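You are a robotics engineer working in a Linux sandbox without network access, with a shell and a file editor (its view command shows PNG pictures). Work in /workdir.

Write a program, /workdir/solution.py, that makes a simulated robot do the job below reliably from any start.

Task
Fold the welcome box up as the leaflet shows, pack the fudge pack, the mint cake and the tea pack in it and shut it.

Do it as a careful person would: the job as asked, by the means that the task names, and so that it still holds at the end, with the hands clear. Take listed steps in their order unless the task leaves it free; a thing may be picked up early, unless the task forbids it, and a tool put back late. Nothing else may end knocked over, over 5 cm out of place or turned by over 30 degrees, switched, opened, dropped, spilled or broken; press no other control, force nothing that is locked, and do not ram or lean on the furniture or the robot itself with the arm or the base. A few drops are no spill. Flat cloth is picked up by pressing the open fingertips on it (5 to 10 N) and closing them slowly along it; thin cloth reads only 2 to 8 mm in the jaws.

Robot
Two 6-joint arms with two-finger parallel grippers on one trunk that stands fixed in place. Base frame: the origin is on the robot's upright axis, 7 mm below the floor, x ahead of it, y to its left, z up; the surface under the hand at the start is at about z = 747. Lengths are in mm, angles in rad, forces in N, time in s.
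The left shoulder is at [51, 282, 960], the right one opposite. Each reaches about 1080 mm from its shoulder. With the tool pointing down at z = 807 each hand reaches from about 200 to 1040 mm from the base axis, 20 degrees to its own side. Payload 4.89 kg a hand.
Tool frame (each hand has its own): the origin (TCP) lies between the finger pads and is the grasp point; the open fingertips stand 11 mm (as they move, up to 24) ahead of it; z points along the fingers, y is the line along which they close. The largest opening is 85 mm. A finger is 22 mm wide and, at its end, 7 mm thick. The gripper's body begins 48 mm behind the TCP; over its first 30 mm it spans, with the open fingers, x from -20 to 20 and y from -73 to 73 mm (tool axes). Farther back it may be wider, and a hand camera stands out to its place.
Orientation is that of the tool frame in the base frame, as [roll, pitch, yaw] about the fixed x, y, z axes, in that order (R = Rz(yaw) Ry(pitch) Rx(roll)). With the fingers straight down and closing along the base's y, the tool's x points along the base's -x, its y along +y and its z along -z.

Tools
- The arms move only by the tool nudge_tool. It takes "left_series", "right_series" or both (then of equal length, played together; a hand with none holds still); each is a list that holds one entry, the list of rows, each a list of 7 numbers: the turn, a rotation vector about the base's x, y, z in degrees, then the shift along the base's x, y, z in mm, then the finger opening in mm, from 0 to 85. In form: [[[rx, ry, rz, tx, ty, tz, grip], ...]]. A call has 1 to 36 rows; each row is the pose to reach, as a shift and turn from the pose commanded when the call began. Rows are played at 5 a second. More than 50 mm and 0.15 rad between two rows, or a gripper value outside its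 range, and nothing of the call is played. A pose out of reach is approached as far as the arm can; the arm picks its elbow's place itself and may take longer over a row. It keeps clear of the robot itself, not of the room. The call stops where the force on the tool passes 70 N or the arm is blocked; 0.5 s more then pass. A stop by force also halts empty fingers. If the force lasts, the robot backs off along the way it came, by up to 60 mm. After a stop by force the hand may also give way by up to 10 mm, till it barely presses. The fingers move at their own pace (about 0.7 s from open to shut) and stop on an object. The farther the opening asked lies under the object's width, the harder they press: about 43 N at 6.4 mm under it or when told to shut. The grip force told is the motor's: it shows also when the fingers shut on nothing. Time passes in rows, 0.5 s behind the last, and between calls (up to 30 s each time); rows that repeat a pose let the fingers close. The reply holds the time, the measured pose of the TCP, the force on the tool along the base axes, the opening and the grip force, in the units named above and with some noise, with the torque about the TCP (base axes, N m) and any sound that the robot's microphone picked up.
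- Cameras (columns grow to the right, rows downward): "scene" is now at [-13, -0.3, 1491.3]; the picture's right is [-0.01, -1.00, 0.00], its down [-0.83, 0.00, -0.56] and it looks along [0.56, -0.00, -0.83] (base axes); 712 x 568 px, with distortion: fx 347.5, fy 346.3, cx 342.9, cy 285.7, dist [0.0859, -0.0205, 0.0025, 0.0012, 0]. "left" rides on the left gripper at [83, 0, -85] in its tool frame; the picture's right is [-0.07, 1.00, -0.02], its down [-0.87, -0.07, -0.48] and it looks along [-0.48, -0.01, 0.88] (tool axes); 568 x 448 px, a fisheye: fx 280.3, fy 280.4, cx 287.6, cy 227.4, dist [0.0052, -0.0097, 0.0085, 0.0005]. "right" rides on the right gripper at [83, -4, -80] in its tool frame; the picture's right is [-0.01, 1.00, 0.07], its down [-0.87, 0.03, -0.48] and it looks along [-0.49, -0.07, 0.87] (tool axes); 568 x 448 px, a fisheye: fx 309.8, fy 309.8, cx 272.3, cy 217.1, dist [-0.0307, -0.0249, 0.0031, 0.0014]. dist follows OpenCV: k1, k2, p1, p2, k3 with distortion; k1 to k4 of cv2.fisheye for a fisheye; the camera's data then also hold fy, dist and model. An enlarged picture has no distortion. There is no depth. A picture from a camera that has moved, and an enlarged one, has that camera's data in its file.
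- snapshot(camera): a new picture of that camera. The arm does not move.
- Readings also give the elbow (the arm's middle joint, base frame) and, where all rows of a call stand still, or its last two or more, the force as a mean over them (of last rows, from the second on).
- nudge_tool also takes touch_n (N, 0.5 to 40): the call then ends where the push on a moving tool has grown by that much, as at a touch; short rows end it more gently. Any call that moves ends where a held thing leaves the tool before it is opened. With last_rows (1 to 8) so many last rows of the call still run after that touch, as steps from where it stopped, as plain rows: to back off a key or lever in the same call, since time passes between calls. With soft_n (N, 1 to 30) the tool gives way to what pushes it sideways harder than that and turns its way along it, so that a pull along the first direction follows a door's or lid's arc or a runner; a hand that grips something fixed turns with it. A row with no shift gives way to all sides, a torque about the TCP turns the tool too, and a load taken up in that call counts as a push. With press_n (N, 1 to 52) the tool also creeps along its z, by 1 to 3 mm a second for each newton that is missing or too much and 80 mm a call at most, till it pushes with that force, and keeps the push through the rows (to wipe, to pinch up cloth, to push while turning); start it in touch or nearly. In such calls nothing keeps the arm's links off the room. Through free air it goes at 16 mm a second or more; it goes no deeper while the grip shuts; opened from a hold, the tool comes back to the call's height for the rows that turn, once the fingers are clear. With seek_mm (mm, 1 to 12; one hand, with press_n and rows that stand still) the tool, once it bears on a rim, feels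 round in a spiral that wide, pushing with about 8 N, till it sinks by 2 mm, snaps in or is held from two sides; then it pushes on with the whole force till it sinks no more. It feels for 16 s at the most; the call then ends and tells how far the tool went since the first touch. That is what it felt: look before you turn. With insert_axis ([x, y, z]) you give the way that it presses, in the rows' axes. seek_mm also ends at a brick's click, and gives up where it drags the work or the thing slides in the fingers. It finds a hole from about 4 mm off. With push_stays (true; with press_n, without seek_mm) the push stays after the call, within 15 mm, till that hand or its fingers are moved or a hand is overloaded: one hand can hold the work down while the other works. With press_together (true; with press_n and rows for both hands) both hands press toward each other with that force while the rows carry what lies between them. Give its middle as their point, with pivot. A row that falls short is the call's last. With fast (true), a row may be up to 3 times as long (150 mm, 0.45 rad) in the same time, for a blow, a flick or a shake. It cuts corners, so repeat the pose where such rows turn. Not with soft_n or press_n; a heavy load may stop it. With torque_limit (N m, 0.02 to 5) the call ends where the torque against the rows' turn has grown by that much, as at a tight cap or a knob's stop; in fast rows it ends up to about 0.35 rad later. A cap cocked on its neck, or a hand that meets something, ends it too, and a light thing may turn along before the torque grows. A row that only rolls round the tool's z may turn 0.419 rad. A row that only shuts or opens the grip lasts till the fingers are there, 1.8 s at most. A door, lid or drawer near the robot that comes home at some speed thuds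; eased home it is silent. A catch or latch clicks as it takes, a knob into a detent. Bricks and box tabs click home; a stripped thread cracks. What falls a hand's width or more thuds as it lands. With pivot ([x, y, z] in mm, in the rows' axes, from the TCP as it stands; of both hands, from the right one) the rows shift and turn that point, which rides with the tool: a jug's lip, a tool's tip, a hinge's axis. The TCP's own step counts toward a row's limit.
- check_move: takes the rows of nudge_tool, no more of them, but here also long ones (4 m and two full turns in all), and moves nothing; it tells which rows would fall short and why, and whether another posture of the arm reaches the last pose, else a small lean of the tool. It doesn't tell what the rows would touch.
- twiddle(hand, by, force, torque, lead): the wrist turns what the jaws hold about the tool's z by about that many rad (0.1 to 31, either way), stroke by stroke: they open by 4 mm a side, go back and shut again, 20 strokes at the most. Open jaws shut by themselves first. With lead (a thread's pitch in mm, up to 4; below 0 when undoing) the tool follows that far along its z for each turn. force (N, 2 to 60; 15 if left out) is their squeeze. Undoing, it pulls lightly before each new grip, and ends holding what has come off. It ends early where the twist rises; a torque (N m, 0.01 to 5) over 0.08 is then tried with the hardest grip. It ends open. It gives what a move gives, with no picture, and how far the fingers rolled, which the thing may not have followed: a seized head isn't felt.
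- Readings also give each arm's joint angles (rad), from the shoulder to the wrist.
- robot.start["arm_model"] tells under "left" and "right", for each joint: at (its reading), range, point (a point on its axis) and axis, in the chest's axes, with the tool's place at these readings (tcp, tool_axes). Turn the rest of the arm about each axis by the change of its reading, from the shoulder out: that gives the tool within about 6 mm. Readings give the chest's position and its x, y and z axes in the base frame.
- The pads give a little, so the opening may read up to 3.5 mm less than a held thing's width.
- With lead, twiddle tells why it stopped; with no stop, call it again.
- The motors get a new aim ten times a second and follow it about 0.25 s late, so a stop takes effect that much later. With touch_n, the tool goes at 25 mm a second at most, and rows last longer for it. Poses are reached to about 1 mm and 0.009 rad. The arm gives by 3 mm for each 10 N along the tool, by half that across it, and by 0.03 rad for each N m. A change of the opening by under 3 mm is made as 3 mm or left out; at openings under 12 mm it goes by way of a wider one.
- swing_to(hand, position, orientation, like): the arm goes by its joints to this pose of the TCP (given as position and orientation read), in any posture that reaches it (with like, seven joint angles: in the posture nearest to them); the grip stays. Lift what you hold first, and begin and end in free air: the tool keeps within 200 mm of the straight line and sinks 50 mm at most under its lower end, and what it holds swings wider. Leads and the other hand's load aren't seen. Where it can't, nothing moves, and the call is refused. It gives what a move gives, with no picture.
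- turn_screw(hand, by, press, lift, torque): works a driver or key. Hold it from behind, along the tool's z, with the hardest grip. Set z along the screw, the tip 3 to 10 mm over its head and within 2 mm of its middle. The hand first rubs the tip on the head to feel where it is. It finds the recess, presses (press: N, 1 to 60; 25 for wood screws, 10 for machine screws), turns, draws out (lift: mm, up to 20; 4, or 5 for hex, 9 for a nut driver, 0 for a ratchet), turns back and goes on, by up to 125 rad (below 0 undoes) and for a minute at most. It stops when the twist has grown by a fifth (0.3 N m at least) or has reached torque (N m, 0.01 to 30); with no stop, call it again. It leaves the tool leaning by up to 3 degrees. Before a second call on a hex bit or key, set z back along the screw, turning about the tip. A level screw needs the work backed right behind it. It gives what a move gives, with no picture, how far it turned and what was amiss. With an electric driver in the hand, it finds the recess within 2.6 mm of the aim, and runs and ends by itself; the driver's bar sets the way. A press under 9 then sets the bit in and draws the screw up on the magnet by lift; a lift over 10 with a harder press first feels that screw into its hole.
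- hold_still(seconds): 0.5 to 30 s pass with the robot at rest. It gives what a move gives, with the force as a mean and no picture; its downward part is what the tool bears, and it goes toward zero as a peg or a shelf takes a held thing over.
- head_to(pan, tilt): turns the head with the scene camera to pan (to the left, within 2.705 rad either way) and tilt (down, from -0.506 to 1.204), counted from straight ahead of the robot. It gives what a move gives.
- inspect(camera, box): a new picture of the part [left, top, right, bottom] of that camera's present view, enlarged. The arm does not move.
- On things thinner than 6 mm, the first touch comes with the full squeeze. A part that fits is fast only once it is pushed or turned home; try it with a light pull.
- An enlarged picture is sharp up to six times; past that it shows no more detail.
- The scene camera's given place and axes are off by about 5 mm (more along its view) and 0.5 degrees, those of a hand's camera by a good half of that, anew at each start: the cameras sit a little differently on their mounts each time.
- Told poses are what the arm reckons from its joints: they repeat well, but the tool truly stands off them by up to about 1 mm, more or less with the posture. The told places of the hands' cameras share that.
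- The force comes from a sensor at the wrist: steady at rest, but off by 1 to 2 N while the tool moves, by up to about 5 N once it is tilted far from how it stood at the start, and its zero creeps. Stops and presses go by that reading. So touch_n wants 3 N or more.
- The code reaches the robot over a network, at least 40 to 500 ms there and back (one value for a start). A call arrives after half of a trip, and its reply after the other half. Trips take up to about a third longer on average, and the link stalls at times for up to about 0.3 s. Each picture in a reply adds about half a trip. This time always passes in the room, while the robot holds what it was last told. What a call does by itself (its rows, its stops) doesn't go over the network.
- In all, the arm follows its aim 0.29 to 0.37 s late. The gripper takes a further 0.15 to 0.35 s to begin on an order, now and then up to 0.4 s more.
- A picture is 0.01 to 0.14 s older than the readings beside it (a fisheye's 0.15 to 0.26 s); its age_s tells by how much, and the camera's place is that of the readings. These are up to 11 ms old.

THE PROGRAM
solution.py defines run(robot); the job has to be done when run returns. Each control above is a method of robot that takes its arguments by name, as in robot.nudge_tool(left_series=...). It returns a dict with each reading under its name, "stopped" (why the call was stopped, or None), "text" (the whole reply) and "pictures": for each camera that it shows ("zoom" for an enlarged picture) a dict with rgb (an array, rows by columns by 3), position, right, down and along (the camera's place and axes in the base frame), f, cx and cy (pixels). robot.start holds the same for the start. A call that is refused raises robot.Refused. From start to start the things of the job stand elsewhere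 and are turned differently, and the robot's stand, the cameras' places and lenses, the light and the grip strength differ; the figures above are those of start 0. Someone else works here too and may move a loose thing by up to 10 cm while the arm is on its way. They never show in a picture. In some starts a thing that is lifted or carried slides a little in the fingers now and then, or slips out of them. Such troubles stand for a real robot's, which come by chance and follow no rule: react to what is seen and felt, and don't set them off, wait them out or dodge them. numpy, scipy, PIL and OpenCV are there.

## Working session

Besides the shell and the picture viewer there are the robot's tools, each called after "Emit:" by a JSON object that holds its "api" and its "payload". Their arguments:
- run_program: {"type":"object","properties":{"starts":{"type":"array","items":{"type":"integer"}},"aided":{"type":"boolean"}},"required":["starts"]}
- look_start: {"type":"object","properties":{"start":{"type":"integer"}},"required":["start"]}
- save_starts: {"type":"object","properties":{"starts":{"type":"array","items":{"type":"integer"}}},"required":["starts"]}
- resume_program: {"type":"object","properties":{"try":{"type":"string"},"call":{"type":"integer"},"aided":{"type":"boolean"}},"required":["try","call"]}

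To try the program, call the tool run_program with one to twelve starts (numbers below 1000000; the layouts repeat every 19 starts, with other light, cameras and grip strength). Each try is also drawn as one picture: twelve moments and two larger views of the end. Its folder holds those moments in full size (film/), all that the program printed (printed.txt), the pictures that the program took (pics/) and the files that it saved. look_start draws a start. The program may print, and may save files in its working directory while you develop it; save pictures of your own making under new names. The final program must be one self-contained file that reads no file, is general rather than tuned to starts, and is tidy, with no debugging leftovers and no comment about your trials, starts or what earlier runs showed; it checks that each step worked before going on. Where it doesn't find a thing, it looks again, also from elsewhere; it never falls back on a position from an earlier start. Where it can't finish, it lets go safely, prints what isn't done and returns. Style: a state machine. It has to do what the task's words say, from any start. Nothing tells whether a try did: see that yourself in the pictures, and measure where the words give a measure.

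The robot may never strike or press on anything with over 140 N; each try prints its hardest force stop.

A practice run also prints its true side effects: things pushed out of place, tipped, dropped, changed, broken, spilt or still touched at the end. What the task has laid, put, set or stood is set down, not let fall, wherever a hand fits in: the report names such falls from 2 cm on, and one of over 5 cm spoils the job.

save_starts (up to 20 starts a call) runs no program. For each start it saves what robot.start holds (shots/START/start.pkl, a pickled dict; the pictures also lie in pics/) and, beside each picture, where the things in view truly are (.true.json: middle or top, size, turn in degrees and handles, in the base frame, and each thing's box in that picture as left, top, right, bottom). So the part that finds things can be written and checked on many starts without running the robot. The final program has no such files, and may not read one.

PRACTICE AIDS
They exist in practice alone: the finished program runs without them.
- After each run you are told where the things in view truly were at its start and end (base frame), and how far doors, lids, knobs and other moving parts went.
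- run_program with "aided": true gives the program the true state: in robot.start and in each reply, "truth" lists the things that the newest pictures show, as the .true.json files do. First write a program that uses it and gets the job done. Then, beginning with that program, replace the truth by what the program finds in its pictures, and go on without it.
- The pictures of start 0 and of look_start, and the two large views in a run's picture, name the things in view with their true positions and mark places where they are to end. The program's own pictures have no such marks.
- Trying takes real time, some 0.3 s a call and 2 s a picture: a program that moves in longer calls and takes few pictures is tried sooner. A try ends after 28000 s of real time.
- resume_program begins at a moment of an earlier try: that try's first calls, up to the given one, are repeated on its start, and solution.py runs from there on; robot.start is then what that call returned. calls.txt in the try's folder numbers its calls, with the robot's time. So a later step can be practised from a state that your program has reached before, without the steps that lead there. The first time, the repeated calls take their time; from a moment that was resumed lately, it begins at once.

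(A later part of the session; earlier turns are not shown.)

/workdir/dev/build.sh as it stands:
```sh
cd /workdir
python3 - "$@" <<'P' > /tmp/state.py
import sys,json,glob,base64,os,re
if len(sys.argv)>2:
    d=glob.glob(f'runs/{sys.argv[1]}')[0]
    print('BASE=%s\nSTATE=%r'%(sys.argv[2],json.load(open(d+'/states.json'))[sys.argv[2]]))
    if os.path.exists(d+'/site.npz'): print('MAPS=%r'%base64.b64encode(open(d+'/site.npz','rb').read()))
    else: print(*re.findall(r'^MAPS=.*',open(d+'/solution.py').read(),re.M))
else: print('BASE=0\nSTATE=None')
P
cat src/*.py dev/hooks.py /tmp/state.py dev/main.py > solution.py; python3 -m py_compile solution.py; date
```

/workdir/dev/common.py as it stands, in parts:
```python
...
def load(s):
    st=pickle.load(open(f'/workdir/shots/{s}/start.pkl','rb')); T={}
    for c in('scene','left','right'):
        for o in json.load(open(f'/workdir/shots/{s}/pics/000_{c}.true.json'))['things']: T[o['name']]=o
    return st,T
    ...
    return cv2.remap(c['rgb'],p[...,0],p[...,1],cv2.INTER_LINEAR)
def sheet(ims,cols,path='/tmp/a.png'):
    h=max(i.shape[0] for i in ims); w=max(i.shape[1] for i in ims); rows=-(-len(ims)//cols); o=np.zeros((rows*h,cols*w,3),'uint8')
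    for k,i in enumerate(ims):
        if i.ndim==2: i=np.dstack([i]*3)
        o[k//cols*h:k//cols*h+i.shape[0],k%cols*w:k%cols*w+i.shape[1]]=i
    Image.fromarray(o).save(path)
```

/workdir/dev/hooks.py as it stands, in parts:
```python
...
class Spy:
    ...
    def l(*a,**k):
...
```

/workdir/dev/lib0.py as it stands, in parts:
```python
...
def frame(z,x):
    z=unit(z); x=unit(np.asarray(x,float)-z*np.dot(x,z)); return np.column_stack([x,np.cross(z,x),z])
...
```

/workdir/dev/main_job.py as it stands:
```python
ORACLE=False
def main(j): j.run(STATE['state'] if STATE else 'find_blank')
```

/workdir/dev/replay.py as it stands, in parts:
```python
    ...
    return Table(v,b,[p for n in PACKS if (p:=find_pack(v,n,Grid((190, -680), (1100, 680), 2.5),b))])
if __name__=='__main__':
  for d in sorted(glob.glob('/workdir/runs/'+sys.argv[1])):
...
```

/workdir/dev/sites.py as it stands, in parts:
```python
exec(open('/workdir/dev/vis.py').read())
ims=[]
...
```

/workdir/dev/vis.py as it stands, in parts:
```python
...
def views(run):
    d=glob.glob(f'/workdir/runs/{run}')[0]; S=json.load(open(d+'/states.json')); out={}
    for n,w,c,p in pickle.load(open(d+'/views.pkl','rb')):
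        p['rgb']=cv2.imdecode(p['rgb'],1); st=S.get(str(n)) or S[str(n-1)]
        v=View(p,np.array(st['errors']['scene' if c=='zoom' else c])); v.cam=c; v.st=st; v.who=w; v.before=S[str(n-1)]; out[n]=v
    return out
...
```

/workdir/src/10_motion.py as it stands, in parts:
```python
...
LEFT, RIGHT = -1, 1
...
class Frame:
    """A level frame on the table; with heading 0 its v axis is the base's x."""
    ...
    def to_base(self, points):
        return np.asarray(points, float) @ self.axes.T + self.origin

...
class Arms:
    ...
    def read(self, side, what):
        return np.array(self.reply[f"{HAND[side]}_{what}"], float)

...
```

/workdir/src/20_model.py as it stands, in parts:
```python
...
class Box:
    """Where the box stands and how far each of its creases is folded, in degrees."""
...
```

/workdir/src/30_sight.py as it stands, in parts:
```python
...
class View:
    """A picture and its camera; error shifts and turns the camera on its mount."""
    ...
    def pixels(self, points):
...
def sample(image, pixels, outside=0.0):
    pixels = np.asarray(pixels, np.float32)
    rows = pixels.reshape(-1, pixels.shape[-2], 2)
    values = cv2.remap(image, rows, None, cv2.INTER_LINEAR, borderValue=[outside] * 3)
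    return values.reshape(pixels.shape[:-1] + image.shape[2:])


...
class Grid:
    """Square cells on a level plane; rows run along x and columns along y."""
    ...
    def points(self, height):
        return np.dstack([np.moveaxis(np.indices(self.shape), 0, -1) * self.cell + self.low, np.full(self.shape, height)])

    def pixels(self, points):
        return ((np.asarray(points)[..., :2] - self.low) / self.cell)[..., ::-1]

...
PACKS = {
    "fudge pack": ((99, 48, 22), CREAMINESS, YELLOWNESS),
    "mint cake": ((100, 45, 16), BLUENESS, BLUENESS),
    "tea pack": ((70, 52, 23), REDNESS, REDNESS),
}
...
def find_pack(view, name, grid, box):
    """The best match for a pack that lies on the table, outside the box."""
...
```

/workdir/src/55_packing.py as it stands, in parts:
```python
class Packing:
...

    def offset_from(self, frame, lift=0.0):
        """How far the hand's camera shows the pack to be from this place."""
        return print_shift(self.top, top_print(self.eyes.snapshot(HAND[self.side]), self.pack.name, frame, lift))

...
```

```bash
cd /workdir && cat > dev/main.py <<'E'
ORACLE=False
def main(j):
    arms=j.arms; r=j.robot._r; side=RIGHT
    gap=arms.aim[side][6]-1.6
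    def show(t,x): print(t,'%.2f'%x['clock'],x.get('right_finger_gap'),x.get('right_grip_force'),x.get('right_force'),x['right_position'],[l for l in x['text'].split('\n') if 'heard' in l or 'stopped' in l])
    show('start',r.start); print('asked',gap)
    show('n',r.nudge_tool(right_series=[[[0,0,0,0,0,0,gap+3.3]]*3]))
    show('n',r.nudge_tool(right_series=[[[0,0,0,0,0,0.1,gap]]]))
    for i in range(10): show('h',r.hold_still(seconds=0.5))
    for i in range(4): show('n1',r.nudge_tool(right_series=[[[0,0,0,0,0,0,gap]]]))
    for i in range(2): 
        x=r.nudge_tool(right_series=[[[0,0,0,0,0,0,gap]]*9]); show('n9',x)
    print(x['text'])
E
sh dev/build.sh 064_start14 30
```

```text
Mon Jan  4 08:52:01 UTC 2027
```

Emit:
{"api": "resume_program", "payload": {"try": "064_start14", "call": 30}}

```text
start 14: the program ran to its end; ended at 90 s after 19 calls; force stops 0; side effects: ww fudge broken; picture: runs/066_start14/film.png
truly, at the start (base frame, mm): welcome box middle [685.0, 77.0, 734.0], turned -97.0 degrees; fudge pack middle [737.0, -354.0, 743.0], turned -48.0 degrees; welcome box inside top [689.0, 76.0, 735.0], turned -97.0 degrees; mint cake middle [757.0, 368.0, 740.0], turned -46.0 degrees; tea pack middle [835.0, -207.0, 744.0], turned -119.0 degrees; welcome box left inner wall middle [711.0, 279.0, 734.0], turned to 0.0 degrees (shut 90.0, open 0.0); welcome box left wall top middle [707.0, 245.0, 734.0], turned to 0.0 degrees (shut 90.0, open 0.0); welcome box left outer wall middle [703.0, 211.0, 734.0], turned to 0.0 degrees (shut 90.0, open 0.0); welcome box left front ear middle [608.0, 216.0, 734.0], turned to -0.0 degrees (shut 90.0, open 0.0); welcome box left back ear middle [795.0, 192.0, 734.0], turned to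 0.0 degrees (shut 90.0, open 0.0); welcome box left lid wing middle [889.0, 167.0, 734.0], turned to 0.0 degrees (shut 90.0, open 0.0); welcome box front wall middle [591.0, 89.0, 734.0], turned to 0.0 degrees (shut 90.0, open 0.0); welcome box back wall middle [780.0, 65.0, 734.0], turned to -0.0 degrees (shut 90.0, open 0.0); welcome box right inner wall middle [660.0, -126.0, 734.0], turned to 0.0 degrees (shut 90.0, open 0.0); welcome box right wall top middle [664.0, -92.0, 734.0], turned to 0.0 degrees (shut 90.0, open 0.0); welcome box lid middle [873.0, 53.0, 734.0], turned to -0.0 degrees (shut 90.0, open 0.0)
truly, at the end (base frame, mm): welcome box middle [685.0, 77.0, 734.0], turned -97.0 degrees; fudge pack middle [738.0, -354.0, 743.0], turned -48.0 degrees; welcome box inside top [689.0, 76.0, 735.0], turned -97.0 degrees; mint cake middle [757.0, 368.0, 740.0], turned -46.0 degrees; tea pack middle [835.0, -207.0, 744.0], turned -119.0 degrees; welcome box right inner wall middle [660.0, -126.0, 734.0], turned to -0.0 degrees (shut 90.0, open 0.0); welcome box right wall top middle [664.0, -92.0, 734.0], turned to -0.0 degrees (shut 90.0, open 0.0); welcome box right back ear middle [763.0, -63.0, 734.0], turned to 0.0 degrees (shut 90.0, open 0.0); welcome box right outer wall middle [668.0, -57.0, 734.0], turned to 0.0 degrees (shut 90.0, open 0.0); welcome box right lid wing middle [860.0, -62.0, 734.0], turned to 0.0 degrees (shut 90.0, open 0.0); welcome box right front ear middle [576.0, -39.0, 734.0], turned to 0.0 degrees (shut 90.0, open 0.0); welcome box left front ear middle [608.0, 216.0, 734.0], turned to 0.0 degrees (shut 90.0, open 0.0); welcome box back wall middle [780.0, 65.0, 734.0], turned to -0.0 degrees (shut 90.0, open 0.0);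 welcome box lid middle [873.0, 53.0, 734.0], turned to 0.0 degrees (shut 90.0, open 0.0)
truly, parts that move: welcome box left inner wall turns from 90 (shut) to 0 (open) degrees: 0 at the start, 0 to 0 on the way, 0 at the end; welcome box left wall top turns from 90 (shut) to 0 (open) degrees: 0 at the start, 0 to 0 on the way, 0 at the end; welcome box left outer wall turns from 90 (shut) to 0 (open) degrees: 0 at the start, 0 to 0 on the way, 0 at the end; welcome box left front ear turns from 90 (shut) to 0 (open) degrees: -0 at the start, -0 to -0 on the way, 0 at the end; welcome box left back ear turns from 90 (shut) to 0 (open) degrees: 0 at the start, 0 to 0 on the way, 0 at the end; welcome box left lid wing turns from 90 (shut) to 0 (open) degrees: 0 at the start, 0 to 0 on the way, 0 at the end; welcome box front wall turns from 90 (shut) to 0 (open) degrees: 0 at the start, 0 to 0 on the way, 0 at the end; welcome box back wall turns from 90 (shut) to 0 (open) degrees: -0 at the start, -0 to -0 on the way, -0 at the end
```

```bash
cd /workdir && cat runs/066_start14/printed.txt | cut -c1-250 | head -50
```

```text
31 0s _run_module_as_main snap 
start 63.90 50.8 0.1 [0.3, -0.1, 0.1] [734.4, -352.0, 757.7] []
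asked 47.083856391906735
n 65.80 50.8 0.0 [0.4, -0.2, 0.0] [734.4, -352.0, 757.7] []
n 67.50 47.6 15.1 [-0.5, -0.4, 2.1] [735.3, -351.0, 759.1] []
h 68.80 47.6 0.0 [0.4, -0.4, -0.2] [735.3, -351.9, 758.5] ['heard: crack']
h 70.00 47.6 0.0 [0.7, -0.3, 0.3] [735.3, -351.9, 758.6] []
h 71.30 47.6 0.1 [0.5, -0.5, -0.1] [735.3, -351.9, 758.6] []
h 72.60 47.6 0.0 [0.5, -0.4, 0.0] [735.3, -351.9, 758.6] []
h 73.80 47.6 0.2 [0.9, -0.5, 0.2] [735.3, -351.9, 758.6] []
h 75.10 47.6 0.1 [0.4, -0.3, 0.0] [735.3, -351.9, 758.6] []
h 76.40 47.6 0.0 [0.5, -0.5, 0.3] [735.3, -351.9, 758.6] []
h 77.70 47.6 0.1 [0.7, -0.2, -0.2] [735.3, -351.9, 758.6] []
h 79.00 47.6 0.0 [0.2, -0.3, 0.0] [735.3, -351.9, 758.6] []
h 80.20 47.6 0.0 [0.7, -0.5, -0.2] [735.3, -351.9, 758.6] []
n1 81.00 47.6 0.0 [0.5, -0.3, 0.0] [735.3, -351.9, 758.6] ['stopped in row 1 (right hand): the held thing left the tool; the commanded pose is now the measured one']
n1 82.00 47.6 0.1 [0.5, -0.3, 0.3] [735.3, -351.9, 758.6] []
n1 83.10 47.6 0.0 [0.5, -0.3, 0.0] [735.3, -351.9, 758.6] []
n1 84.20 47.6 0.0 [0.6, -0.5, 0.0] [735.3, -351.9, 758.6] []
n9 86.90 47.6 0.1 [0.5, -0.6, 0.0] [735.3, -351.9, 758.6] []
n9 89.60 47.6 0.0 [0.5, -0.4, -0.2] [735.3, -351.9, 758.6] []
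clock: 89.6
left_position: [420.0, 400.0, 1055.4]
left_orientation: [3.14, 0.0, 2.358]
left_force: [0.8, -0.5, -0.7]
left_mean force: [0.88, -0.4, -0.48]
left_ft_torque: [0.06, 0.11, 0.0]
left_finger_gap: 0.0
left_grip_force: 34.8
left_joint angles: [-0.325, -0.368, 0.0, 2.089, 1.723, 1.571, -1.108]
left_elbow: [-83.0, 365.0, 1357.1]
right_position: [735.3, -351.9, 758.6]
right_orientation: [-3.14, 0.209, 2.305]
right_force: [0.5, -0.4, -0.2]
right_mean force: [0.52, -0.45, -0.03]
right_ft_torque: [0.05, 0.07, 0.01]
right_finger_gap: 47.6
right_grip_force: 0.0
right_joint angles: [-0.044, 0.726, 0.0, 1.705, 2.578, 1.721, 0.78]
right_elbow: [341.9, -424.9, 1278.1]
right joints allow a turn about the tool's z of: [2.269, -3.84]
chest position: [0.0, -0.1, 960.0]
chest axes: [[1.0, 0.0, 0.0], [0.0, 1.0, 0.0], [0.0, 0.0, 1.0]]
head pan, tilt: [-0.002, 0.92]
                                                                                                                                                                                                                                                          
```

```bash
cd /workdir; cat > dev/main.py <<'E'
ORACLE=False
def main(j):
    r=j.robot._r
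    def go(g,n=4):
        x=r.nudge_tool(right_series=[[[0,0,0,0,0,0,g]]*n]); return x['right_finger_gap'],x['right_grip_force'],*[l[:50] for l in x['text'].split('\n') if 'heard' in l or 'stopped' in l]
    for g in (46.2,46.2,45.8,45.4,45,45,44.5,44,44,44,43.5,43,43,42.5,42,41.5,41,40.5,40):
        print(g,go(g+10),go(g),go(g))
E
sh dev/build.sh 064_start14 28; sed -n '/^PACKS/,$p' src/30_sight.py | head -150; grep -n -A6 "^PACKS" src/*.py | head
```

```text
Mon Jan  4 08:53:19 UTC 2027
PACKS = {
    "fudge pack": ((99, 48, 22), CREAMINESS, YELLOWNESS),
    "mint cake": ((100, 45, 16), BLUENESS, BLUENESS),
    "tea pack": ((70, 52, 23), REDNESS, REDNESS),
}
MIDDLE_PACK = "tea pack"


class Pack:
    """A pack that lies with its length along the v axis of its frame."""

    def __init__(self, name, frame, length, width):
        self.name, self.frame, self.length, self.width = name, frame, length, width

    def outline(self):
        return self.frame.to_base([(u * self.width / 2, v * self.length / 2, 0) for u, v in ((-1, -1), (1, -1), (1, 1), (-1, 1))])


def colour_name(colour):
    if colour @ BLUENESS > 0.22:
        return "mint cake"
    return "tea pack" if colour @ REDNESS > 0.36 else "fudge pack"


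def tinted_patches(view, weights, grid, box, level):
    """The tint over the grid, and masks of the pack-sized patches that have it: faintly, clearly, strongly."""
    colours = view.from_above(grid, level)
    tint, white = colours @ np.float32(weights), colours @ np.float32(WHITENESS)
    card = grid.morph(sample(view.silhouette(box), view.pixels(grid.points(level))), cv2.MORPH_DILATE, 10) > 0
    if weights == CREAMINESS:
        tint[card | (grid.morph(colours @ BLUENESS > 0.22, cv2.MORPH_DILATE, 8) > 0)] = np.nan
    elif weights == BLUENESS:
        tint = np.maximum(tint, 0)
    unlettered = grid.morph(np.nan_to_num(tint, nan=np.nanmedian(tint)), cv2.MORPH_CLOSE, 26 if weights == REDNESS else 14)
    excess = grid.morph(unlettered, cv2.MORPH_TOPHAT, 90)
    excess[excess < 0.38 * grid.morph(excess, cv2.MORPH_DILATE, 30)] = 0
    glaring = (white > np.nanmedian(white[~card]) + 1.0) & ~card
    return tint, [ndimage.binary_fill_holes(grid.morph((excess > least) | glaring, cv2.MORPH_CLOSE, 5)) for least in (0.22, 0.36, 0.55)]


def find_pack(view, name, grid, box):
    """The best match for a pack that lies on the table, outside the box."""
    (length, width, height), weights, _ = PACKS[name]
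    ground, best = box.frame.origin[2], (26.0, None)
    colours = view.from_above(grid, ground + height)
    (_, feet), (tint, tops) = [tinted_patches(view, weights, grid, box, ground + level) for level in (3, height)]
    for foot, top in zip(feet, tops):
        parts, count = ndimage.label(grid.morph(foot & top, cv2.MORPH_OPEN, 12))
        for number in set(range(1, count + 1)) - {*parts[[0, -1]].flat, *parts[:, [0, -1]].flat}:
            part = parts == number
            (column, row), size, angle = cv2.minAreaRect(cv2.findNonZero(np.uint8(part)))
            middle, (short, long) = grid.low + vec(row, column) * grid.cell, (np.sort(size) + 0.5) * grid.cell
            misfit = np.hypot(long - length, short - width) + 60 * max(0, 0.88 - part.sum() * grid.cell ** 2 / (short * long))
            on_table = view.table is None or view.table.inset([middle])[0] > -25
            if misfit > best[0] or not on_table or colour_name(np.nanmean(colours[part], axis=0)) != name:
                continue
            around = np.abs(grid.depth(part) + 22) < 8
            lead = np.nanmedian(tint[part]) - np.nanpercentile(tint[around], 70)
            misfit += 50 * max(0.4 - lead, 0)
            if misfit < best[0]:
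                heading = (-angle + (90 if size[0] > size[1] else 0) + 90) % 180 - 90
                best = (misfit, Pack(name, Frame(*middle, ground, heading), long, short))
        if best[0] < 11:
            break
    return best[1]


def top_print(view, name, frame, lift=0.0):
    """The print on the top of a pack that lies at this frame, this high over the table."""
    spots = frame.to_base(Grid((-32, -48), (32, 48), 1.0).points(lift + PACKS[name][0][2]))
    light = sample(view.log.mean(axis=2), view.pixels(spots))
    return np.clip(cv2.GaussianBlur(light, (0, 0), 1) - cv2.GaussianBlur(light, (0, 0), 3), -0.15, 0.15)


def print_shift(before, after):
    """How many mm a print has moved between two looks at it."""
    scores = cv2.matchTemplate(after, before[16:-16, 20:-20], cv2.TM_CCOEFF_NORMED)
    return np.linalg.norm(np.unravel_index(scores.argmax(), scores.shape) - vec(16, 20)) if scores.max() > 0.35 else np.inf


def find_packed(view, name, box):
    """From which u to which u a pack shows in the open box; None if it is not there."""
    (_, _, height), _, weights = PACKS[name]
    frame, grid = box.frame, Grid((-95, -62), (95, 62), 1.0)
    eye, mask = frame.from_base(view.eye), True
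    card = np.median(sample(view.log, view.pixels(frame.to_base([(u, HALF_V, 56) for u in range(-85, 86, 5)]))), axis=0)
    for level in (CARD + height / 2, CARD + height):
        spots = grid.points(level)
        u, v, _ = np.moveaxis(spots + (eye - spots) * (RIM - level) / (eye[2] - level), -1, 0)
        colours = sample(view.log, view.pixels(frame.to_base(spots))) - card
        tinted = (colours @ weights > (0.095 if weights == YELLOWNESS else 0.3)) & ((colours @ REDNESS > 0.4) == (weights == REDNESS))
        tinted = grid.morph(grid.morph(tinted & (np.abs(u) < 93) & (np.abs(v) < 59), cv2.MORPH_OPEN, 2), cv2.MORPH_CLOSE, 16)
        mask = mask & ndimage.binary_fill_holes(tinted)
    parts, count = ndimage.label(grid.morph(mask, cv2.MORPH_OPEN, 10))
    cells = max((np.argwhere(parts == number) for number in range(1, count + 1)), key=len, default=())
    return np.percentile(cells[:, 0], (0.5, 99.5)) + grid.low[0] if len(cells) > 700 else None


class Eyes:
    """Takes pictures and keeps what is known about how the cameras sit."""

    def __init__(self, robot):
        self.robot = robot
        self.errors = {camera: np.zeros(6) for camera in ("scene", "left", "right")}
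        self.wide = self.table = None

    def snapshot(self, camera="scene"):
        view = View(self.robot.snapshot(camera=camera)["pictures"][camera], self.errors[camera], self.table)
        if camera == "scene":
            self.wide = view
        return view

    def close_up(self, boxes):
        """An enlarged picture that holds all of these boxes."""
        spots = self.wide.pixels(np.concatenate([outline for box in boxes for outline in box.outlines().values()]))
        size = np.array(self.wide.white.shape[::-1])
        half = size * min(((np.ptp(spots, axis=0) / 2 + 14) / size).max(), 0.5)
        middle = np.clip((spots.min(axis=0) + spots.max(axis=0)) / 2, half, size - half)
        reply = self.robot.inspect(camera="scene", box=[int(edge) for edge in (*middle - half, *middle + half)])
        return View(reply["pictures"]["zoom"], self.errors["scene"], self.table)

    def calibrate(self, views, blank):
        """Finds the blank's place and the cameras' errors that fit all (camera, view) pairs."""
        spread = np.concatenate([np.repeat((6.0, 0.5) if camera == "scene" else (3.0, 0.3), 3) for camera in self.errors])

        def applied(x):
            self.errors = dict(zip(self.errors, (x[3:] * spread).reshape(-1, 6)))
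            for camera, view in views:
                view.correct(self.errors[camera])
            return blank.moved(*x[:3])

        def residuals(x):
            box = applied(x)
            misses = np.concatenate([view.misses(box, edges) for (_, view), edges in zip(views, found)])
            return np.append(tamed(misses, reach / 3) / 2.5, x[3:])

        change = np.zeros(3 + len(spread))
        applied(change)
        found = [view.edges_near(view.fit(view.search(blank, 24, 3, 6)), 6) for _, view in views]
        for reach in (30, 5, 3, 2):
            change = solve(residuals, change)
            found = [view.edges_near(applied(change), min(reach, 5)) for _, view in views]
        return applied(change)
src/30_sight.py:234:PACKS = {
src/30_sight.py-235-    "fudge pack": ((99, 48, 22), CREAMINESS, YELLOWNESS),
src/30_sight.py-236-    "mint cake": ((100, 45, 16), BLUENESS, BLUENESS),
src/30_sight.py-237-    "tea pack": ((70, 52, 23), REDNESS, REDNESS),
src/30_sight.py-238-}
src/30_sight.py-239-MIDDLE_PACK = "tea pack"
src/30_sight.py-240-
```

Emit:
{"api": "resume_program", "payload": {"try": "064_start14", "call": 28}}

```text
start 14: the program ran to its end; ended at 172 s after 58 calls; force stops 0; side effects: ww fudge broken; ww fudge is still touched; picture: runs/067_start14/film.png
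truly, at the start (base frame, mm): welcome box middle [685.0, 77.0, 734.0], turned -97.0 degrees; fudge pack middle [737.0, -354.0, 743.0], turned -48.0 degrees; welcome box inside top [689.0, 76.0, 735.0], turned -97.0 degrees; mint cake middle [757.0, 368.0, 740.0], turned -46.0 degrees; tea pack middle [835.0, -207.0, 744.0], turned -119.0 degrees; welcome box left inner wall middle [711.0, 279.0, 734.0], turned to 0.0 degrees (shut 90.0, open 0.0); welcome box left wall top middle [707.0, 245.0, 734.0], turned to 0.0 degrees (shut 90.0, open 0.0); welcome box left outer wall middle [703.0, 211.0, 734.0], turned to 0.0 degrees (shut 90.0, open 0.0); welcome box left front ear middle [608.0, 216.0, 734.0], turned to -0.0 degrees (shut 90.0, open 0.0); welcome box left back ear middle [795.0, 192.0, 734.0], turned to 0.0 degrees (shut 90.0, open 0.0); welcome box left lid wing middle [889.0, 167.0, 734.0], turned to 0.0 degrees (shut 90.0, open 0.0); welcome box front wall middle [591.0, 89.0, 734.0], turned to 0.0 degrees (shut 90.0, open 0.0); welcome box back wall middle [780.0, 65.0, 734.0], turned to -0.0 degrees (shut 90.0, open 0.0); welcome box right inner wall middle [660.0, -126.0, 734.0], turned to 0.0 degrees (shut 90.0, open 0.0); welcome box right wall top middle [664.0, -92.0, 734.0], turned to 0.0 degrees (shut 90.0, open 0.0); welcome box lid middle [873.0, 53.0, 734.0], turned to -0.0 degrees (shut 90.0, open 0.0)
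truly, at the end (base frame, mm): welcome box middle [685.0, 77.0, 734.0], turned -97.0 degrees; fudge pack middle [737.0, -353.0, 743.0], turned -48.0 degrees; welcome box inside top [689.0, 76.0, 735.0], turned -97.0 degrees; mint cake middle [757.0, 368.0, 740.0], turned -46.0 degrees; tea pack middle [835.0, -207.0, 744.0], turned -119.0 degrees; welcome box right inner wall middle [660.0, -126.0, 734.0], turned to -0.0 degrees (shut 90.0, open 0.0); welcome box right wall top middle [664.0, -92.0, 734.0], turned to -0.0 degrees (shut 90.0, open 0.0); welcome box right back ear middle [763.0, -63.0, 734.0], turned to 0.0 degrees (shut 90.0, open 0.0); welcome box right outer wall middle [668.0, -57.0, 734.0], turned to 0.0 degrees (shut 90.0, open 0.0); welcome box right lid wing middle [860.0, -62.0, 734.0], turned to 0.0 degrees (shut 90.0, open 0.0); welcome box right front ear middle [576.0, -39.0, 734.0], turned to 0.0 degrees (shut 90.0, open 0.0); welcome box left front ear middle [608.0, 216.0, 734.0], turned to 0.0 degrees (shut 90.0, open 0.0); welcome box back wall middle [780.0, 65.0, 734.0], turned to -0.0 degrees (shut 90.0, open 0.0); welcome box lid middle [873.0, 53.0, 734.0], turned to 0.0 degrees (shut 90.0, open 0.0)
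truly, parts that move: welcome box left inner wall turns from 90 (shut) to 0 (open) degrees: 0 at the start, 0 to 0 on the way, -0 at the end; welcome box left wall top turns from 90 (shut) to 0 (open) degrees: 0 at the start, 0 to 0 on the way, -0 at the end; welcome box left outer wall turns from 90 (shut) to 0 (open) degrees: 0 at the start, 0 to 0 on the way, 0 at the end; welcome box left front ear turns from 90 (shut) to 0 (open) degrees: -0 at the start, -0 to -0 on the way, 0 at the end; welcome box left back ear turns from 90 (shut) to 0 (open) degrees: 0 at the start, 0 to 0 on the way, 0 at the end; welcome box left lid wing turns from 90 (shut) to 0 (open) degrees: 0 at the start, 0 to 0 on the way, 0 at the end; welcome box front wall turns from 90 (shut) to 0 (open) degrees: 0 at the start, 0 to 0 on the way, 0 at the end; welcome box back wall turns from 90 (shut) to 0 (open) degrees: -0 at the start, -0 to -0 on the way, -0 at the end
```

```bash
cd /workdir && cat runs/067_start14/printed.txt | cut -c1-150 | head -50
```

```text
29 0s _run_module_as_main snap 
46.2 (56.4, 0.3) (48.0, 10.0) (48.0, 10.4)
46.2 (56.8, 0.1) (48.0, 9.9) (48.0, 10.2)
45.8 (55.5, 0.1) (48.0, 9.0) (48.0, 9.1)
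45.4 (55.5, 0.0) (47.6, 12.7) (47.6, 13.0)
45 (55.2, 0.1) (47.6, 15.3) (47.6, 14.9)
45 (55.2, 0.0) (47.6, 14.5) (47.6, 14.7)
44.5 (55.2, 0.0) (47.2, 16.0) (47.2, 15.7)
44 (53.6, 0.1) (47.2, 15.5) (47.2, 16.1)
44 (53.6, 0.1) (47.2, 16.5) (47.2, 16.2)
44 (53.6, 0.1) (47.2, 15.8) (47.2, 16.1)
43.5 (53.6, 0.1) (46.4, 16.9) (46.4, 17.3)
43 (53.2, 0.0) (46.0, 17.7) (46.0, 17.2)
43 (53.6, 0.0) (46.0, 14.9) (46.0, 14.6)
42.5 (52.8, 0.1) (45.6, 18.0) (45.6, 18.3)
42 (52.0, 0.0) (45.6, 19.0) (45.6, 19.0)
41.5 (52.0, 0.1) (45.2, 19.4) (45.2, 18.7)
41 (50.8, 0.1) (44.4, 17.5, 'heard: crack') (44.4, 17.5)
40.5 (50.8, 0.2) (44.4, 18.8) (44.4, 19.6)
40 (49.6, 0.0) (44.0, 20.0) (44.0, 20.5)
                                                                                                                                                      
```

```bash
cd /workdir && cp dev/main_job.py dev/main.py; cat dev/vis.py; sed -n 1,110p src/30_sight.py
```

```text
import sys,time,glob; sys.path.insert(0,'/workdir/dev')
from common import *
for _f in sorted(glob.glob('/workdir/src/*.py')): exec(compile(open(_f).read(),_f,'exec'))
np.set_printoptions(precision=1,suppress=True,linewidth=200)
def views(run):
    d=glob.glob(f'/workdir/runs/{run}')[0]; S=json.load(open(d+'/states.json')); out={}
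    for n,w,c,p in pickle.load(open(d+'/views.pkl','rb')):
        p['rgb']=cv2.imdecode(p['rgb'],1); st=S.get(str(n)) or S[str(n-1)]
        v=View(p,np.array(st['errors']['scene' if c=='zoom' else c])); v.cam=c; v.st=st; v.who=w; v.before=S[str(n-1)]; out[n]=v
    return out
def boxof(v): return Box(Frame(*v.st['box']),v.st['folds'])
def draw(v,box=None,names=None,col=(255,0,0),im=None):
    o=v.picture['rgb'].copy() if im is None else im
    if box is not None:
        for n,P in box.outlines().items():
            if names is None or n in names: cv2.polylines(o,[np.rint(v.pixels(P)*16).astype('int32')],1,col,1,16,4)
    return o


# Tints are weighted sums of the logarithms of red, green and blue.
WHITENESS, CREAMINESS, GREENNESS = (-2.0, 2.0, 1.0), (-2.0, 3.0, 0.0), (-0.7, 1.0, -0.3)
BLUENESS, REDNESS, YELLOWNESS = (-1.0, 0.0, 1.0), (1.0, -1.0, 0.0), (0.5, 0.5, -1.0)


class View:
    """A picture and its camera; error shifts and turns the camera on its mount."""

    def __init__(self, picture, error=np.zeros(6), table=None):
        self.picture, self.table = picture, table
        self.log = np.log(cv2.GaussianBlur(np.asarray(picture["rgb"], np.float32), (0, 0), 0.8) + 10)
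        self.white = self.log @ np.float32(WHITENESS)
        self.correct(error)

    def correct(self, error):
        told = np.array([self.picture[key] for key in ("right", "down", "along")], float).T
        self.eye = np.array(self.picture["position"], float) + told @ error[:3]
        self.axes = told @ turn(error[3:])

    def pixels(self, points):
        seen = (np.asarray(points, float) - self.eye) @ self.axes
        x, y = np.moveaxis(seen[..., :2] / np.maximum(seen[..., 2:], 1.0), -1, 0)
        lens, r2 = self.picture.get("dist"), x * x + y * y + 1e-12
        if lens is not None and len(lens) == 4:
            angle = np.arctan(np.sqrt(r2))
            scale = angle * np.polyval([*lens[::-1], 1], angle ** 2) / np.sqrt(r2)
            x, y = x * scale, y * scale
        elif lens is not None:
            k1, k2, p1, p2, k3 = lens
            scale = np.polyval([k3, k2, k1, 1], np.minimum(r2, 2.5))
            x, y = x * scale + 2 * p1 * x * y + p2 * (r2 + 2 * x * x), y * scale + p1 * (r2 + 2 * y * y) + 2 * p2 * x * y
        picture = self.picture
        return np.stack([x * picture["f"] + picture["cx"], y * picture.get("fy", picture["f"]) + picture["cy"]], -1)

    def from_above(self, grid, height):
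        """The log colours over a grid at this height; nan where the picture ends."""
        return sample(self.log, self.pixels(grid.points(height)), np.nan)

    def silhouette(self, box):
        mask = np.zeros(self.white.shape, np.uint8)
        outlines = list(box.outlines().values())
        corners = np.rint(self.pixels(np.concatenate(outlines)) * 16).astype(np.int32)
        for outline in np.split(corners, np.cumsum([len(outline) for outline in outlines[:-1]])):
            cv2.fillPoly(mask, [outline], 1, shift=4)
        return mask

    def outline(self, box):
        """The box's edge points that lie on its silhouette: numbers, pixels, outward pixels per mm."""
        edges = box.edges(self.eye)
        spots = self.pixels(edges[:, 0])
        outward, along = np.moveaxis(self.pixels(edges[:, :1] + edges[:, 1:]) - spots[:, None], 1, 0)
        normals = along[:, ::-1] * (1, -1) / (np.linalg.norm(along, axis=1, keepdims=True) + 1e-9)
        scale = self.picture["f"] / np.linalg.norm(edges[:, 0] - self.eye, axis=1)
        facing = np.sum(normals * outward, axis=1) / scale
        normals *= (np.sign(facing) * scale)[:, None]
        beyond = sample(self.silhouette(box), spots[:, None] + normals[:, None] * vec(3.5, 7, 11)[:, None])
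        framed = np.all((spots > 8) & (spots < np.array(self.white.shape[::-1]) - 8), axis=1)
        if self.table:
            framed &= self.table.is_bare_behind(edges[:, 0], self.eye)
        numbers = np.flatnonzero((beyond.max(axis=1) == 0) & (np.abs(facing) > 0.15) & framed)
        return numbers, spots[numbers], normals[numbers]

    def contrast(self, spots, offsets):
        """1 where it is clearly whiter inside an edge than outside it, 0 where it is not."""
        return np.clip((sample(self.white, spots - offsets) - sample(self.white, spots + offsets)) / 0.45, 0, 1)

    def agreement(self, box, tolerance=3.0):
        """The share of the box's outline that the picture shows within this many mm."""
        numbers, spots, normals = self.outline(box)
        return float(self.contrast(spots, normals * tolerance).mean()) if len(numbers) > 30 else 0.0

    def search(self, box, reach, swing, step):
        """The best place for the box within this shift and this turn."""
        shifts = np.array([(x, y, 0) for x in steps(-reach, reach, step) for y in steps(-reach, reach, step)])
        best = (-1.0, box)
        for turned in steps(-swing, swing, step / 3):
            trial = box.moved(0, 0, turned)
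            numbers, _, normals = self.outline(trial)
            spots = self.pixels(trial.edges(self.eye)[numbers[::2], 0] + shifts[:, None])
            scores = self.contrast(spots, normals[::2] * step).mean(axis=1)
            if scores.max() > best[0]:
                best = (scores.max(), trial.moved(*shifts[scores.argmax(), :2], 0))
        return best[1]

    def edges_near(self, box, reach):
        """The pictured edges near the box's outline: numbers, pixels, outward mm per pixel."""
        numbers, spots, normals = self.outline(box)
        scale = np.linalg.norm(normals, axis=1, keepdims=True)
        offsets = np.linspace(-1, 1, 41) * np.maximum(reach * scale, 2.5)
        places = spots[:, None] + (normals / scale)[:, None] * offsets[..., None]
        pixel = (normals / scale)[:, None] * 1.2
        fall = sample(self.white, places - pixel) - sample(self.white, places + pixel)
        best = (fall * (1 - 0.3 * np.linspace(-1, 1, 41) ** 4)).argmax(axis=1)
        rows = np.flatnonzero((fall.max(axis=1) > 0.18) & (best > 0) & (best < 40))
        return numbers[rows], places[rows, best[rows]], (normals / scale ** 2)[rows]

    def cut_edge(self, box, name):
        """The fold at which a standing panel's brown top edge shows against the white card."""
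        def darkness(angle):
            axes, origin = box.folded({name: angle}).placements()[name]
            spots = self.pixels(top @ axes[:, :2].T + origin)
            across = np.gradient(spots, axis=0)[:, ::-1] * (1, -1)
            across *= 3.6 * self.picture["f"] / np.linalg.norm(origin - self.eye) / np.linalg.norm(across, axis=1, keepdims=True)
            left, middle, right = (sample(blue, spots + across * k) for k in (-1, 0, 1))
            return np.clip(np.minimum(left, right) - middle, -0.05, 0.4).mean()

        points, outward = BORDERS[name]
        top = points[outward[:, 1] * np.sign(points[:, 1]) > 0.8]
```

```bash
cd /workdir && cat > dev/widths.py <<'E'
exec(open('/workdir/dev/vis.py').read())
import os
def collect():
    if os.path.exists('/tmp/loc.pkl'): raw=pickle.load(open('/tmp/loc.pkl','rb'))
    else:
        raw=[]
        for d in sorted(glob.glob('/workdir/runs/06[234]_start*')):
            if not os.path.exists(d+'/views.pkl'): continue
            V=views(d.split('/')[-1]); seen=set()
            for n,v in V.items():
                if v.who=='locate':
                    T=v.st['T']; aim=v.st['aim']['-1' if v.cam=='left' else '1']
                    name=min(PACKS,key=lambda k:np.linalg.norm(np.array(T[k]['centre'][:2])-aim[:2]))
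                    w=V.get(n+2)
                    raw.append((d.split('/')[-1],n,name,T[name],v.picture,v.st['errors'][v.cam],v.st['box'],v.st['folds'],name in seen,w and w.who=='offset_from' and w.picture)); seen.add(name)
        pickle.dump(raw,open('/tmp/loc.pkl','wb'))
    return raw
raw=collect()
if __name__=='__main__':
    ims=[]
    for d,n,name,t,p,e,b,f,again,p2 in sorted(raw,key=lambda r:r[2]):
        if again: continue
        v=View(p,np.array(e)); box=Box(Frame(*b),f); c=np.array(t['centre'])
        k=find_pack(v,name,Grid(c[:2]-190,c[:2]+190,1.25),box)
        if k is None: print('none',d,n); continue
        g=Grid((-36,-60),(36,60),0.6); px=v.pixels(k.frame.to_base(g.points(t['size'][2])))
        im=np.uint8(sample(np.float32(p['rgb']),px)).copy()
        w=sorted(t['size'])[1]
        for s in(-1,1): y=int(round((36+s*w/2)/.6)); im[y,:25]=(255,0,0); im[y,-25:]=(255,0,0)
        cv2.putText(im,'%s %.1f'%(d[1:3]+'_'+d[9:],k.width-w),(2,10),0,.35,(0,0,255)); ims.append(im)
    ims+= [ims[0]*0]*(-len(ims)%8)
    Image.fromarray(np.vstack([np.hstack(ims[i:i+8]) for i in range(0,len(ims),8)])).save('/tmp/a.png'); print(len(ims),t)
E
python3 dev/widths.py
```

```text
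56 {'name': 'tea pack', 'centre': [624.0, 324.0, 755.0], 'size': [71.0, 53.0, 22.0], 'yaw': -56.0, 'tilt': 0, 'foot_top_z': [744.0, 767.0]}
```

View /tmp/a.png

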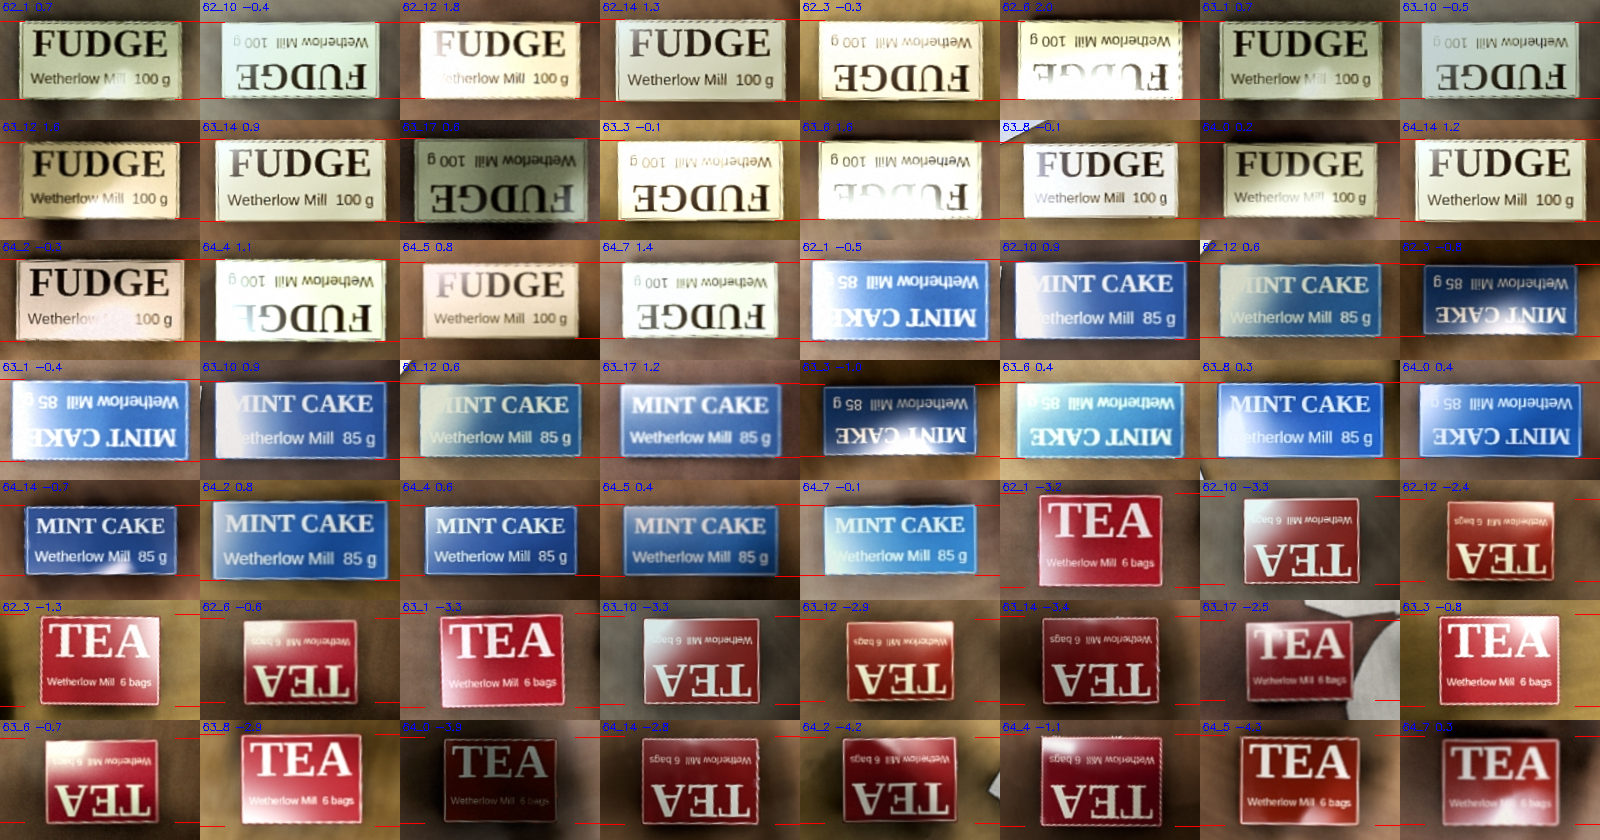

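```bash
cd /workdir && cat > /tmp/w.py <<'E'
__name__='x'
exec(open('/workdir/dev/widths.py').read())
def edge_width(view,pack,H,wts,lin):
    grid=Grid((-4,-.4*pack.length),(5,.4*pack.length),0.25); halves=[]
    for side in (-1,1):
        spots=(grid.points(H)+(pack.width/2,0,0))*(side,1,1)
        light=sample(view.log,view.pixels(pack.frame.to_base(spots)))
        light=(np.exp(light) if lin else light)@wts
        fall=ndimage.gaussian_filter(light,(1.5,16),order=(1,0),mode='nearest')
        halves.append(np.abs(spots[fall.argmin(axis=0),0,0]))
    return np.median(sum(halves))
R={}
for d,n,name,t,p,e,b,f,again,p2 in sorted(raw,key=lambda r:r[2]):
    if again: continue
    v=View(p,np.array(e)); box=Box(Frame(*b),f); c=np.array(t['centre'])
    k=find_pack(v,name,Grid(c[:2]-190,c[:2]+190,1.25),box)
    if k is None: continue
    w=sorted(t['size'])[1]; H=PACKS[name][0][2]
    r=[k.width-w]+[edge_width(v,k,h,np.array(wts),lin)-w for h in (H,t['size'][2]) for wts in((0,0,1.),(0,1,1.)) for lin in(0,1)]
    R.setdefault(name,[]).append(r); print(d,name[0],t['size'],'%.1f'%(t['foot_top_z'][0]-b[2]),np.array(r)) if name[0]=='t' else 0
for k,r in R.items(): r=np.array(r); np.set_printoptions(precision=2); print(k,'\n',r.mean(0),'\n',r.std(0),'\n',r.min(0),'\n',r.max(0))
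E
python3 /tmp/w.py; grep -n -A22 "^class Grid" src/*.py | cut -d- -f3-; grep -n -A8 "^def sample" src/*.py
```

```text
062_start1 t [76.0, 56.0, 25.0] 0.6 [-3.2 -0.2 -5.2 -5.  -5.2 -0.7 -1.  -1.  -1. ]
062_start10 t [71.0, 53.0, 22.0] -0.1 [-3.3 -5.8 -6.  -5.8 -6.  -5.5 -6.  -5.5 -6. ]
062_start12 t [65.0, 49.0, 23.0] 1.1 [-2.4 -4.9 -5.7 -5.2 -5.7 -4.9 -5.7 -5.2 -5.7]
062_start3 t [74.0, 55.0, 25.0] 0.3 [-1.3 -0.8 -1.3 -1.  -1.3 -1.5 -1.8 -1.5 -1.8]
062_start6 t [69.0, 51.0, 25.0] 0.5 [-0.6  0.6 -4.1 -3.4 -4.1 -0.1 -4.6 -4.  -4.6]
063_start1 t [76.0, 56.0, 25.0] 0.7 [-3.3 -0.3 -0.5 -0.3 -0.5 -0.8 -1.3 -1.  -1.3]
063_start10 t [71.0, 53.0, 22.0] -0.1 [-3.3 -6.  -6.3 -6.  -6.3 -5.5 -6.  -5.5 -6. ]
063_start12 t [65.0, 49.0, 23.0] 1.1 [-2.9 -4.9 -5.7 -4.9 -5.7 -4.9 -5.7 -4.9 -5.7]
063_start14 t [71.0, 53.0, 23.0] 0.5 [-3.4 -0.9 -5.9 -5.1 -5.9 -0.9 -5.9 -5.1 -5.9]
063_start17 t [65.0, 48.0, 24.0] 0.6 [-2.5  0.5  0.   0.5  0.   0.3 -0.2  0.3 -0.2]
063_start3 t [74.0, 55.0, 25.0] 0.2 [-0.8 -0.5 -1.  -0.8 -1.  -1.3 -1.5 -1.3 -1.5]
063_start6 t [69.0, 51.0, 25.0] 0.3 [-0.7  0.1 -4.4 -3.9 -4.4 -0.4 -4.9 -4.4 -4.9]
063_start8 t [73.0, 55.0, 22.0] 0.1 [-2.9 -1.6 -6.6 -6.1 -6.9 -1.1 -6.4 -5.9 -6.4]
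064_start0 t [70.0, 52.0, 24.0] 0.3 [-3.9 -5.4 -5.9 -5.4 -5.9 -5.7 -6.2 -5.7 -6.2]
064_start14 t [71.0, 53.0, 23.0] 0.6 [-2.8 -0.8 -5.8 -1.  -5.8 -0.8 -5.8 -1.  -5.8]
064_start2 t [70.0, 52.0, 24.0] 1.0 [-4.2 -5.  -5.7 -5.  -5.7 -5.2 -6.  -5.2 -6. ]
064_start4 t [74.0, 55.0, 23.0] -0.2 [-1.1 -0.8 -1.6 -1.1 -1.6 -0.8 -1.6 -1.1 -1.6]
064_start5 t [73.0, 54.0, 24.0] 1.0 [-4.3 -4.5 -5.3 -4.8 -5.3 -4.8 -5.8 -5.  -5.8]
064_start7 t [71.0, 53.0, 22.0] 0.7 [ 0.3 -0.4 -1.4 -0.7 -1.4 -0.2 -1.1 -0.2 -0.9]
fudge pack 
 [ 0.71  0.25 -0.44  0.25 -0.36  0.27 -0.41  0.27 -0.36] 
 [0.79 0.63 0.6  0.63 0.56 0.39 0.27 0.39 0.33] 
 [-0.53 -0.66 -1.34 -0.84 -1.29 -0.34 -1.04 -0.34 -1.04] 
 [2.03 1.53 0.78 1.53 0.78 1.03 0.07 1.03 0.28]
mint cake 
 [ 0.22 -0.45 -0.95 -0.58 -0.95 -0.39 -0.98 -0.58 -0.97] 
 [0.65 0.37 0.39 0.39 0.39 0.33 0.34 0.34 0.35] 
 [-1.01 -1.01 -1.76 -1.26 -1.76 -0.91 -1.51 -1.16 -1.51] 
 [ 1.16  0.1  -0.4   0.1  -0.4   0.1  -0.43 -0.09 -0.43]
tea pack 
 [-2.44 -2.19 -4.13 -3.42 -4.14 -2.36 -4.07 -3.33 -4.06] 
 [1.32 2.39 2.24 2.25 2.26 2.23 2.25 2.19 2.25] 
 [-4.26 -6.03 -6.65 -6.15 -6.9  -5.69 -6.4  -5.9  -6.4 ] 
 [ 0.32  0.63  0.05  0.55  0.05  0.3  -0.2   0.3  -0.2 ]
src/30_sight.py:164:class Grid:
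    """Square cells on a level plane; rows run along x and columns along y."""

    def __init__(self, low, high, cell):
        self.low, self.cell = np.array(low, float), cell
        self.shape = tuple(int(size) for size in (np.array(high) - self.low) / cell)

    def points(self, height):
        return np.dstack([np.moveaxis(np.indices(self.shape), 0, -1) * self.cell + self.low, np.full(self.shape, height)])

    def pixels(self, points):
        return ((np.asarray(points)[..., :2] - self.low) / self.cell)[..., ::-1]

    def morph(self, image, operation, across):
        size = 2 * int(across / self.cell / 2) + 1
        return cv2.morphologyEx(image.astype(np.float32), operation, cv2.getStructuringElement(cv2.MORPH_ELLIPSE, (size, size)))

    def covered(self, outlines):
        mask = np.zeros(self.shape, np.uint8)
        for outline in outlines:
            cv2.fillPoly(mask, [np.rint(self.pixels(outline)).astype(np.int32)], 1)
        return mask > 0

src/30_sight.py:144:def sample(image, pixels, outside=0.0):
src/30_sight.py-145-    pixels = np.asarray(pixels, np.float32)
src/30_sight.py-146-    rows = pixels.reshape(-1, pixels.shape[-2], 2)
src/30_sight.py-147-    values = cv2.remap(image, rows, None, cv2.INTER_LINEAR, borderValue=[outside] * 3)
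src/30_sight.py-148-    return values.reshape(pixels.shape[:-1] + image.shape[2:])
src/30_sight.py-149-
src/30_sight.py-150-
src/30_sight.py-151-def tamed(misses, scale):
src/30_sight.py-152-    """Residuals in which outliers count for little."""
```

```bash
cd /workdir && cat > /tmp/w.py <<'E'
__name__='x'
exec(open('/workdir/dev/widths.py').read())
def edge_width(view,pack,H,share):
    grid=Grid((pack.width/2-4,-.4*pack.length),(pack.width/2+5,.4*pack.length),0.25); width=0
    for side in (-1,1):
        blue=sample(view.log,view.pixels(pack.frame.to_base(grid.points(H)*(side,1,1))))[...,2]
        fall=-np.median(ndimage.gaussian_filter1d(blue,1.5,axis=0,order=1),axis=1)
        last=np.flatnonzero((fall>=share*fall.max())&(fall==ndimage.maximum_filter1d(fall,5)))[-1]
        width+=grid.low[0]+last*grid.cell
    return width
R={}
for d,n,name,t,p,e,b,f,again,p2 in sorted(raw,key=lambda r:r[2]):
    if again: continue
    v=View(p,np.array(e)); box=Box(Frame(*b),f); c=np.array(t['centre'])
    k=find_pack(v,name,Grid(c[:2]-190,c[:2]+190,1.25),box)
    if k is None: continue
    w=sorted(t['size'])[1]; H=PACKS[name][0][2]
    r=[k.width-w]+[edge_width(v,k,h,s)-w for h in (H,t['size'][2]) for s in(.2,.3,.45)]
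    R.setdefault(name,[]).append(r); print(d,name[0],t['size'],'%.1f'%(t['foot_top_z'][0]-b[2]),np.array(r)) if abs(r[2])>1 else 0
for k,r in R.items(): r=np.array(r); np.set_printoptions(precision=2); print(k,'\n',r.mean(0),'\n',r.std(0),'\n',r.min(0),'\n',r.max(0))
E
python3 /tmp/w.py
```

```text
062_start12 f [97.0, 46.0, 24.0] 1.1 [1.8 1.1 1.1 1.1 0.6 0.6 0.6]
062_start6 f [99.0, 47.0, 24.0] 0.5 [2.  1.5 1.5 1.5 1.  1.  1. ]
063_start12 f [97.0, 46.0, 24.0] 1.1 [1.6 1.1 1.1 1.1 0.6 0.6 0.6]
063_start6 f [99.0, 47.0, 24.0] 0.3 [1.6 1.4 1.4 1.4 0.6 0.6 0.6]
063_start3 m [94.0, 43.0, 15.0] 0.2 [-1.  -1.  -1.  -1.  -0.8 -0.8 -0.8]
064_start0 m [99.0, 45.0, 16.0] 0.3 [ 0.4 -1.1 -1.1 -1.1 -1.1 -1.1 -1.1]
062_start10 t [71.0, 53.0, 22.0] -0.1 [-3.3 -1.8 -1.8 -1.8 -1.5 -1.5 -1.5]
063_start10 t [71.0, 53.0, 22.0] -0.1 [-3.3 -1.8 -1.8 -1.8 -1.5 -1.5 -1.5]
063_start8 t [73.0, 55.0, 22.0] 0.1 [-2.9 -1.6 -1.6 -1.6 -1.1 -1.1 -1.1]
fudge pack 
 [0.71 0.25 0.25 0.25 0.26 0.26 0.26] 
 [0.79 0.66 0.66 0.66 0.4  0.4  0.4 ] 
 [-0.53 -0.78 -0.78 -0.78 -0.53 -0.53 -0.53] 
 [2.03 1.53 1.53 1.53 1.03 1.03 1.03]
mint cake 
 [ 0.22 -0.44 -0.44 -0.44 -0.44 -0.44 -0.44] 
 [0.65 0.38 0.38 0.38 0.39 0.39 0.39] 
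 [-1.01 -1.09 -1.09 -1.09 -1.09 -1.09 -1.09] 
 [1.16 0.12 0.12 0.12 0.1  0.1  0.1 ]
tea pack 
 [-2.44 -0.67 -0.67 -0.67 -0.8  -0.8  -0.8 ] 
 [1.32 0.64 0.64 0.64 0.55 0.55 0.55] 
 [-4.26 -1.78 -1.78 -1.78 -1.55 -1.55 -1.55] 
 [0.32 0.55 0.55 0.55 0.55 0.55 0.55]
```

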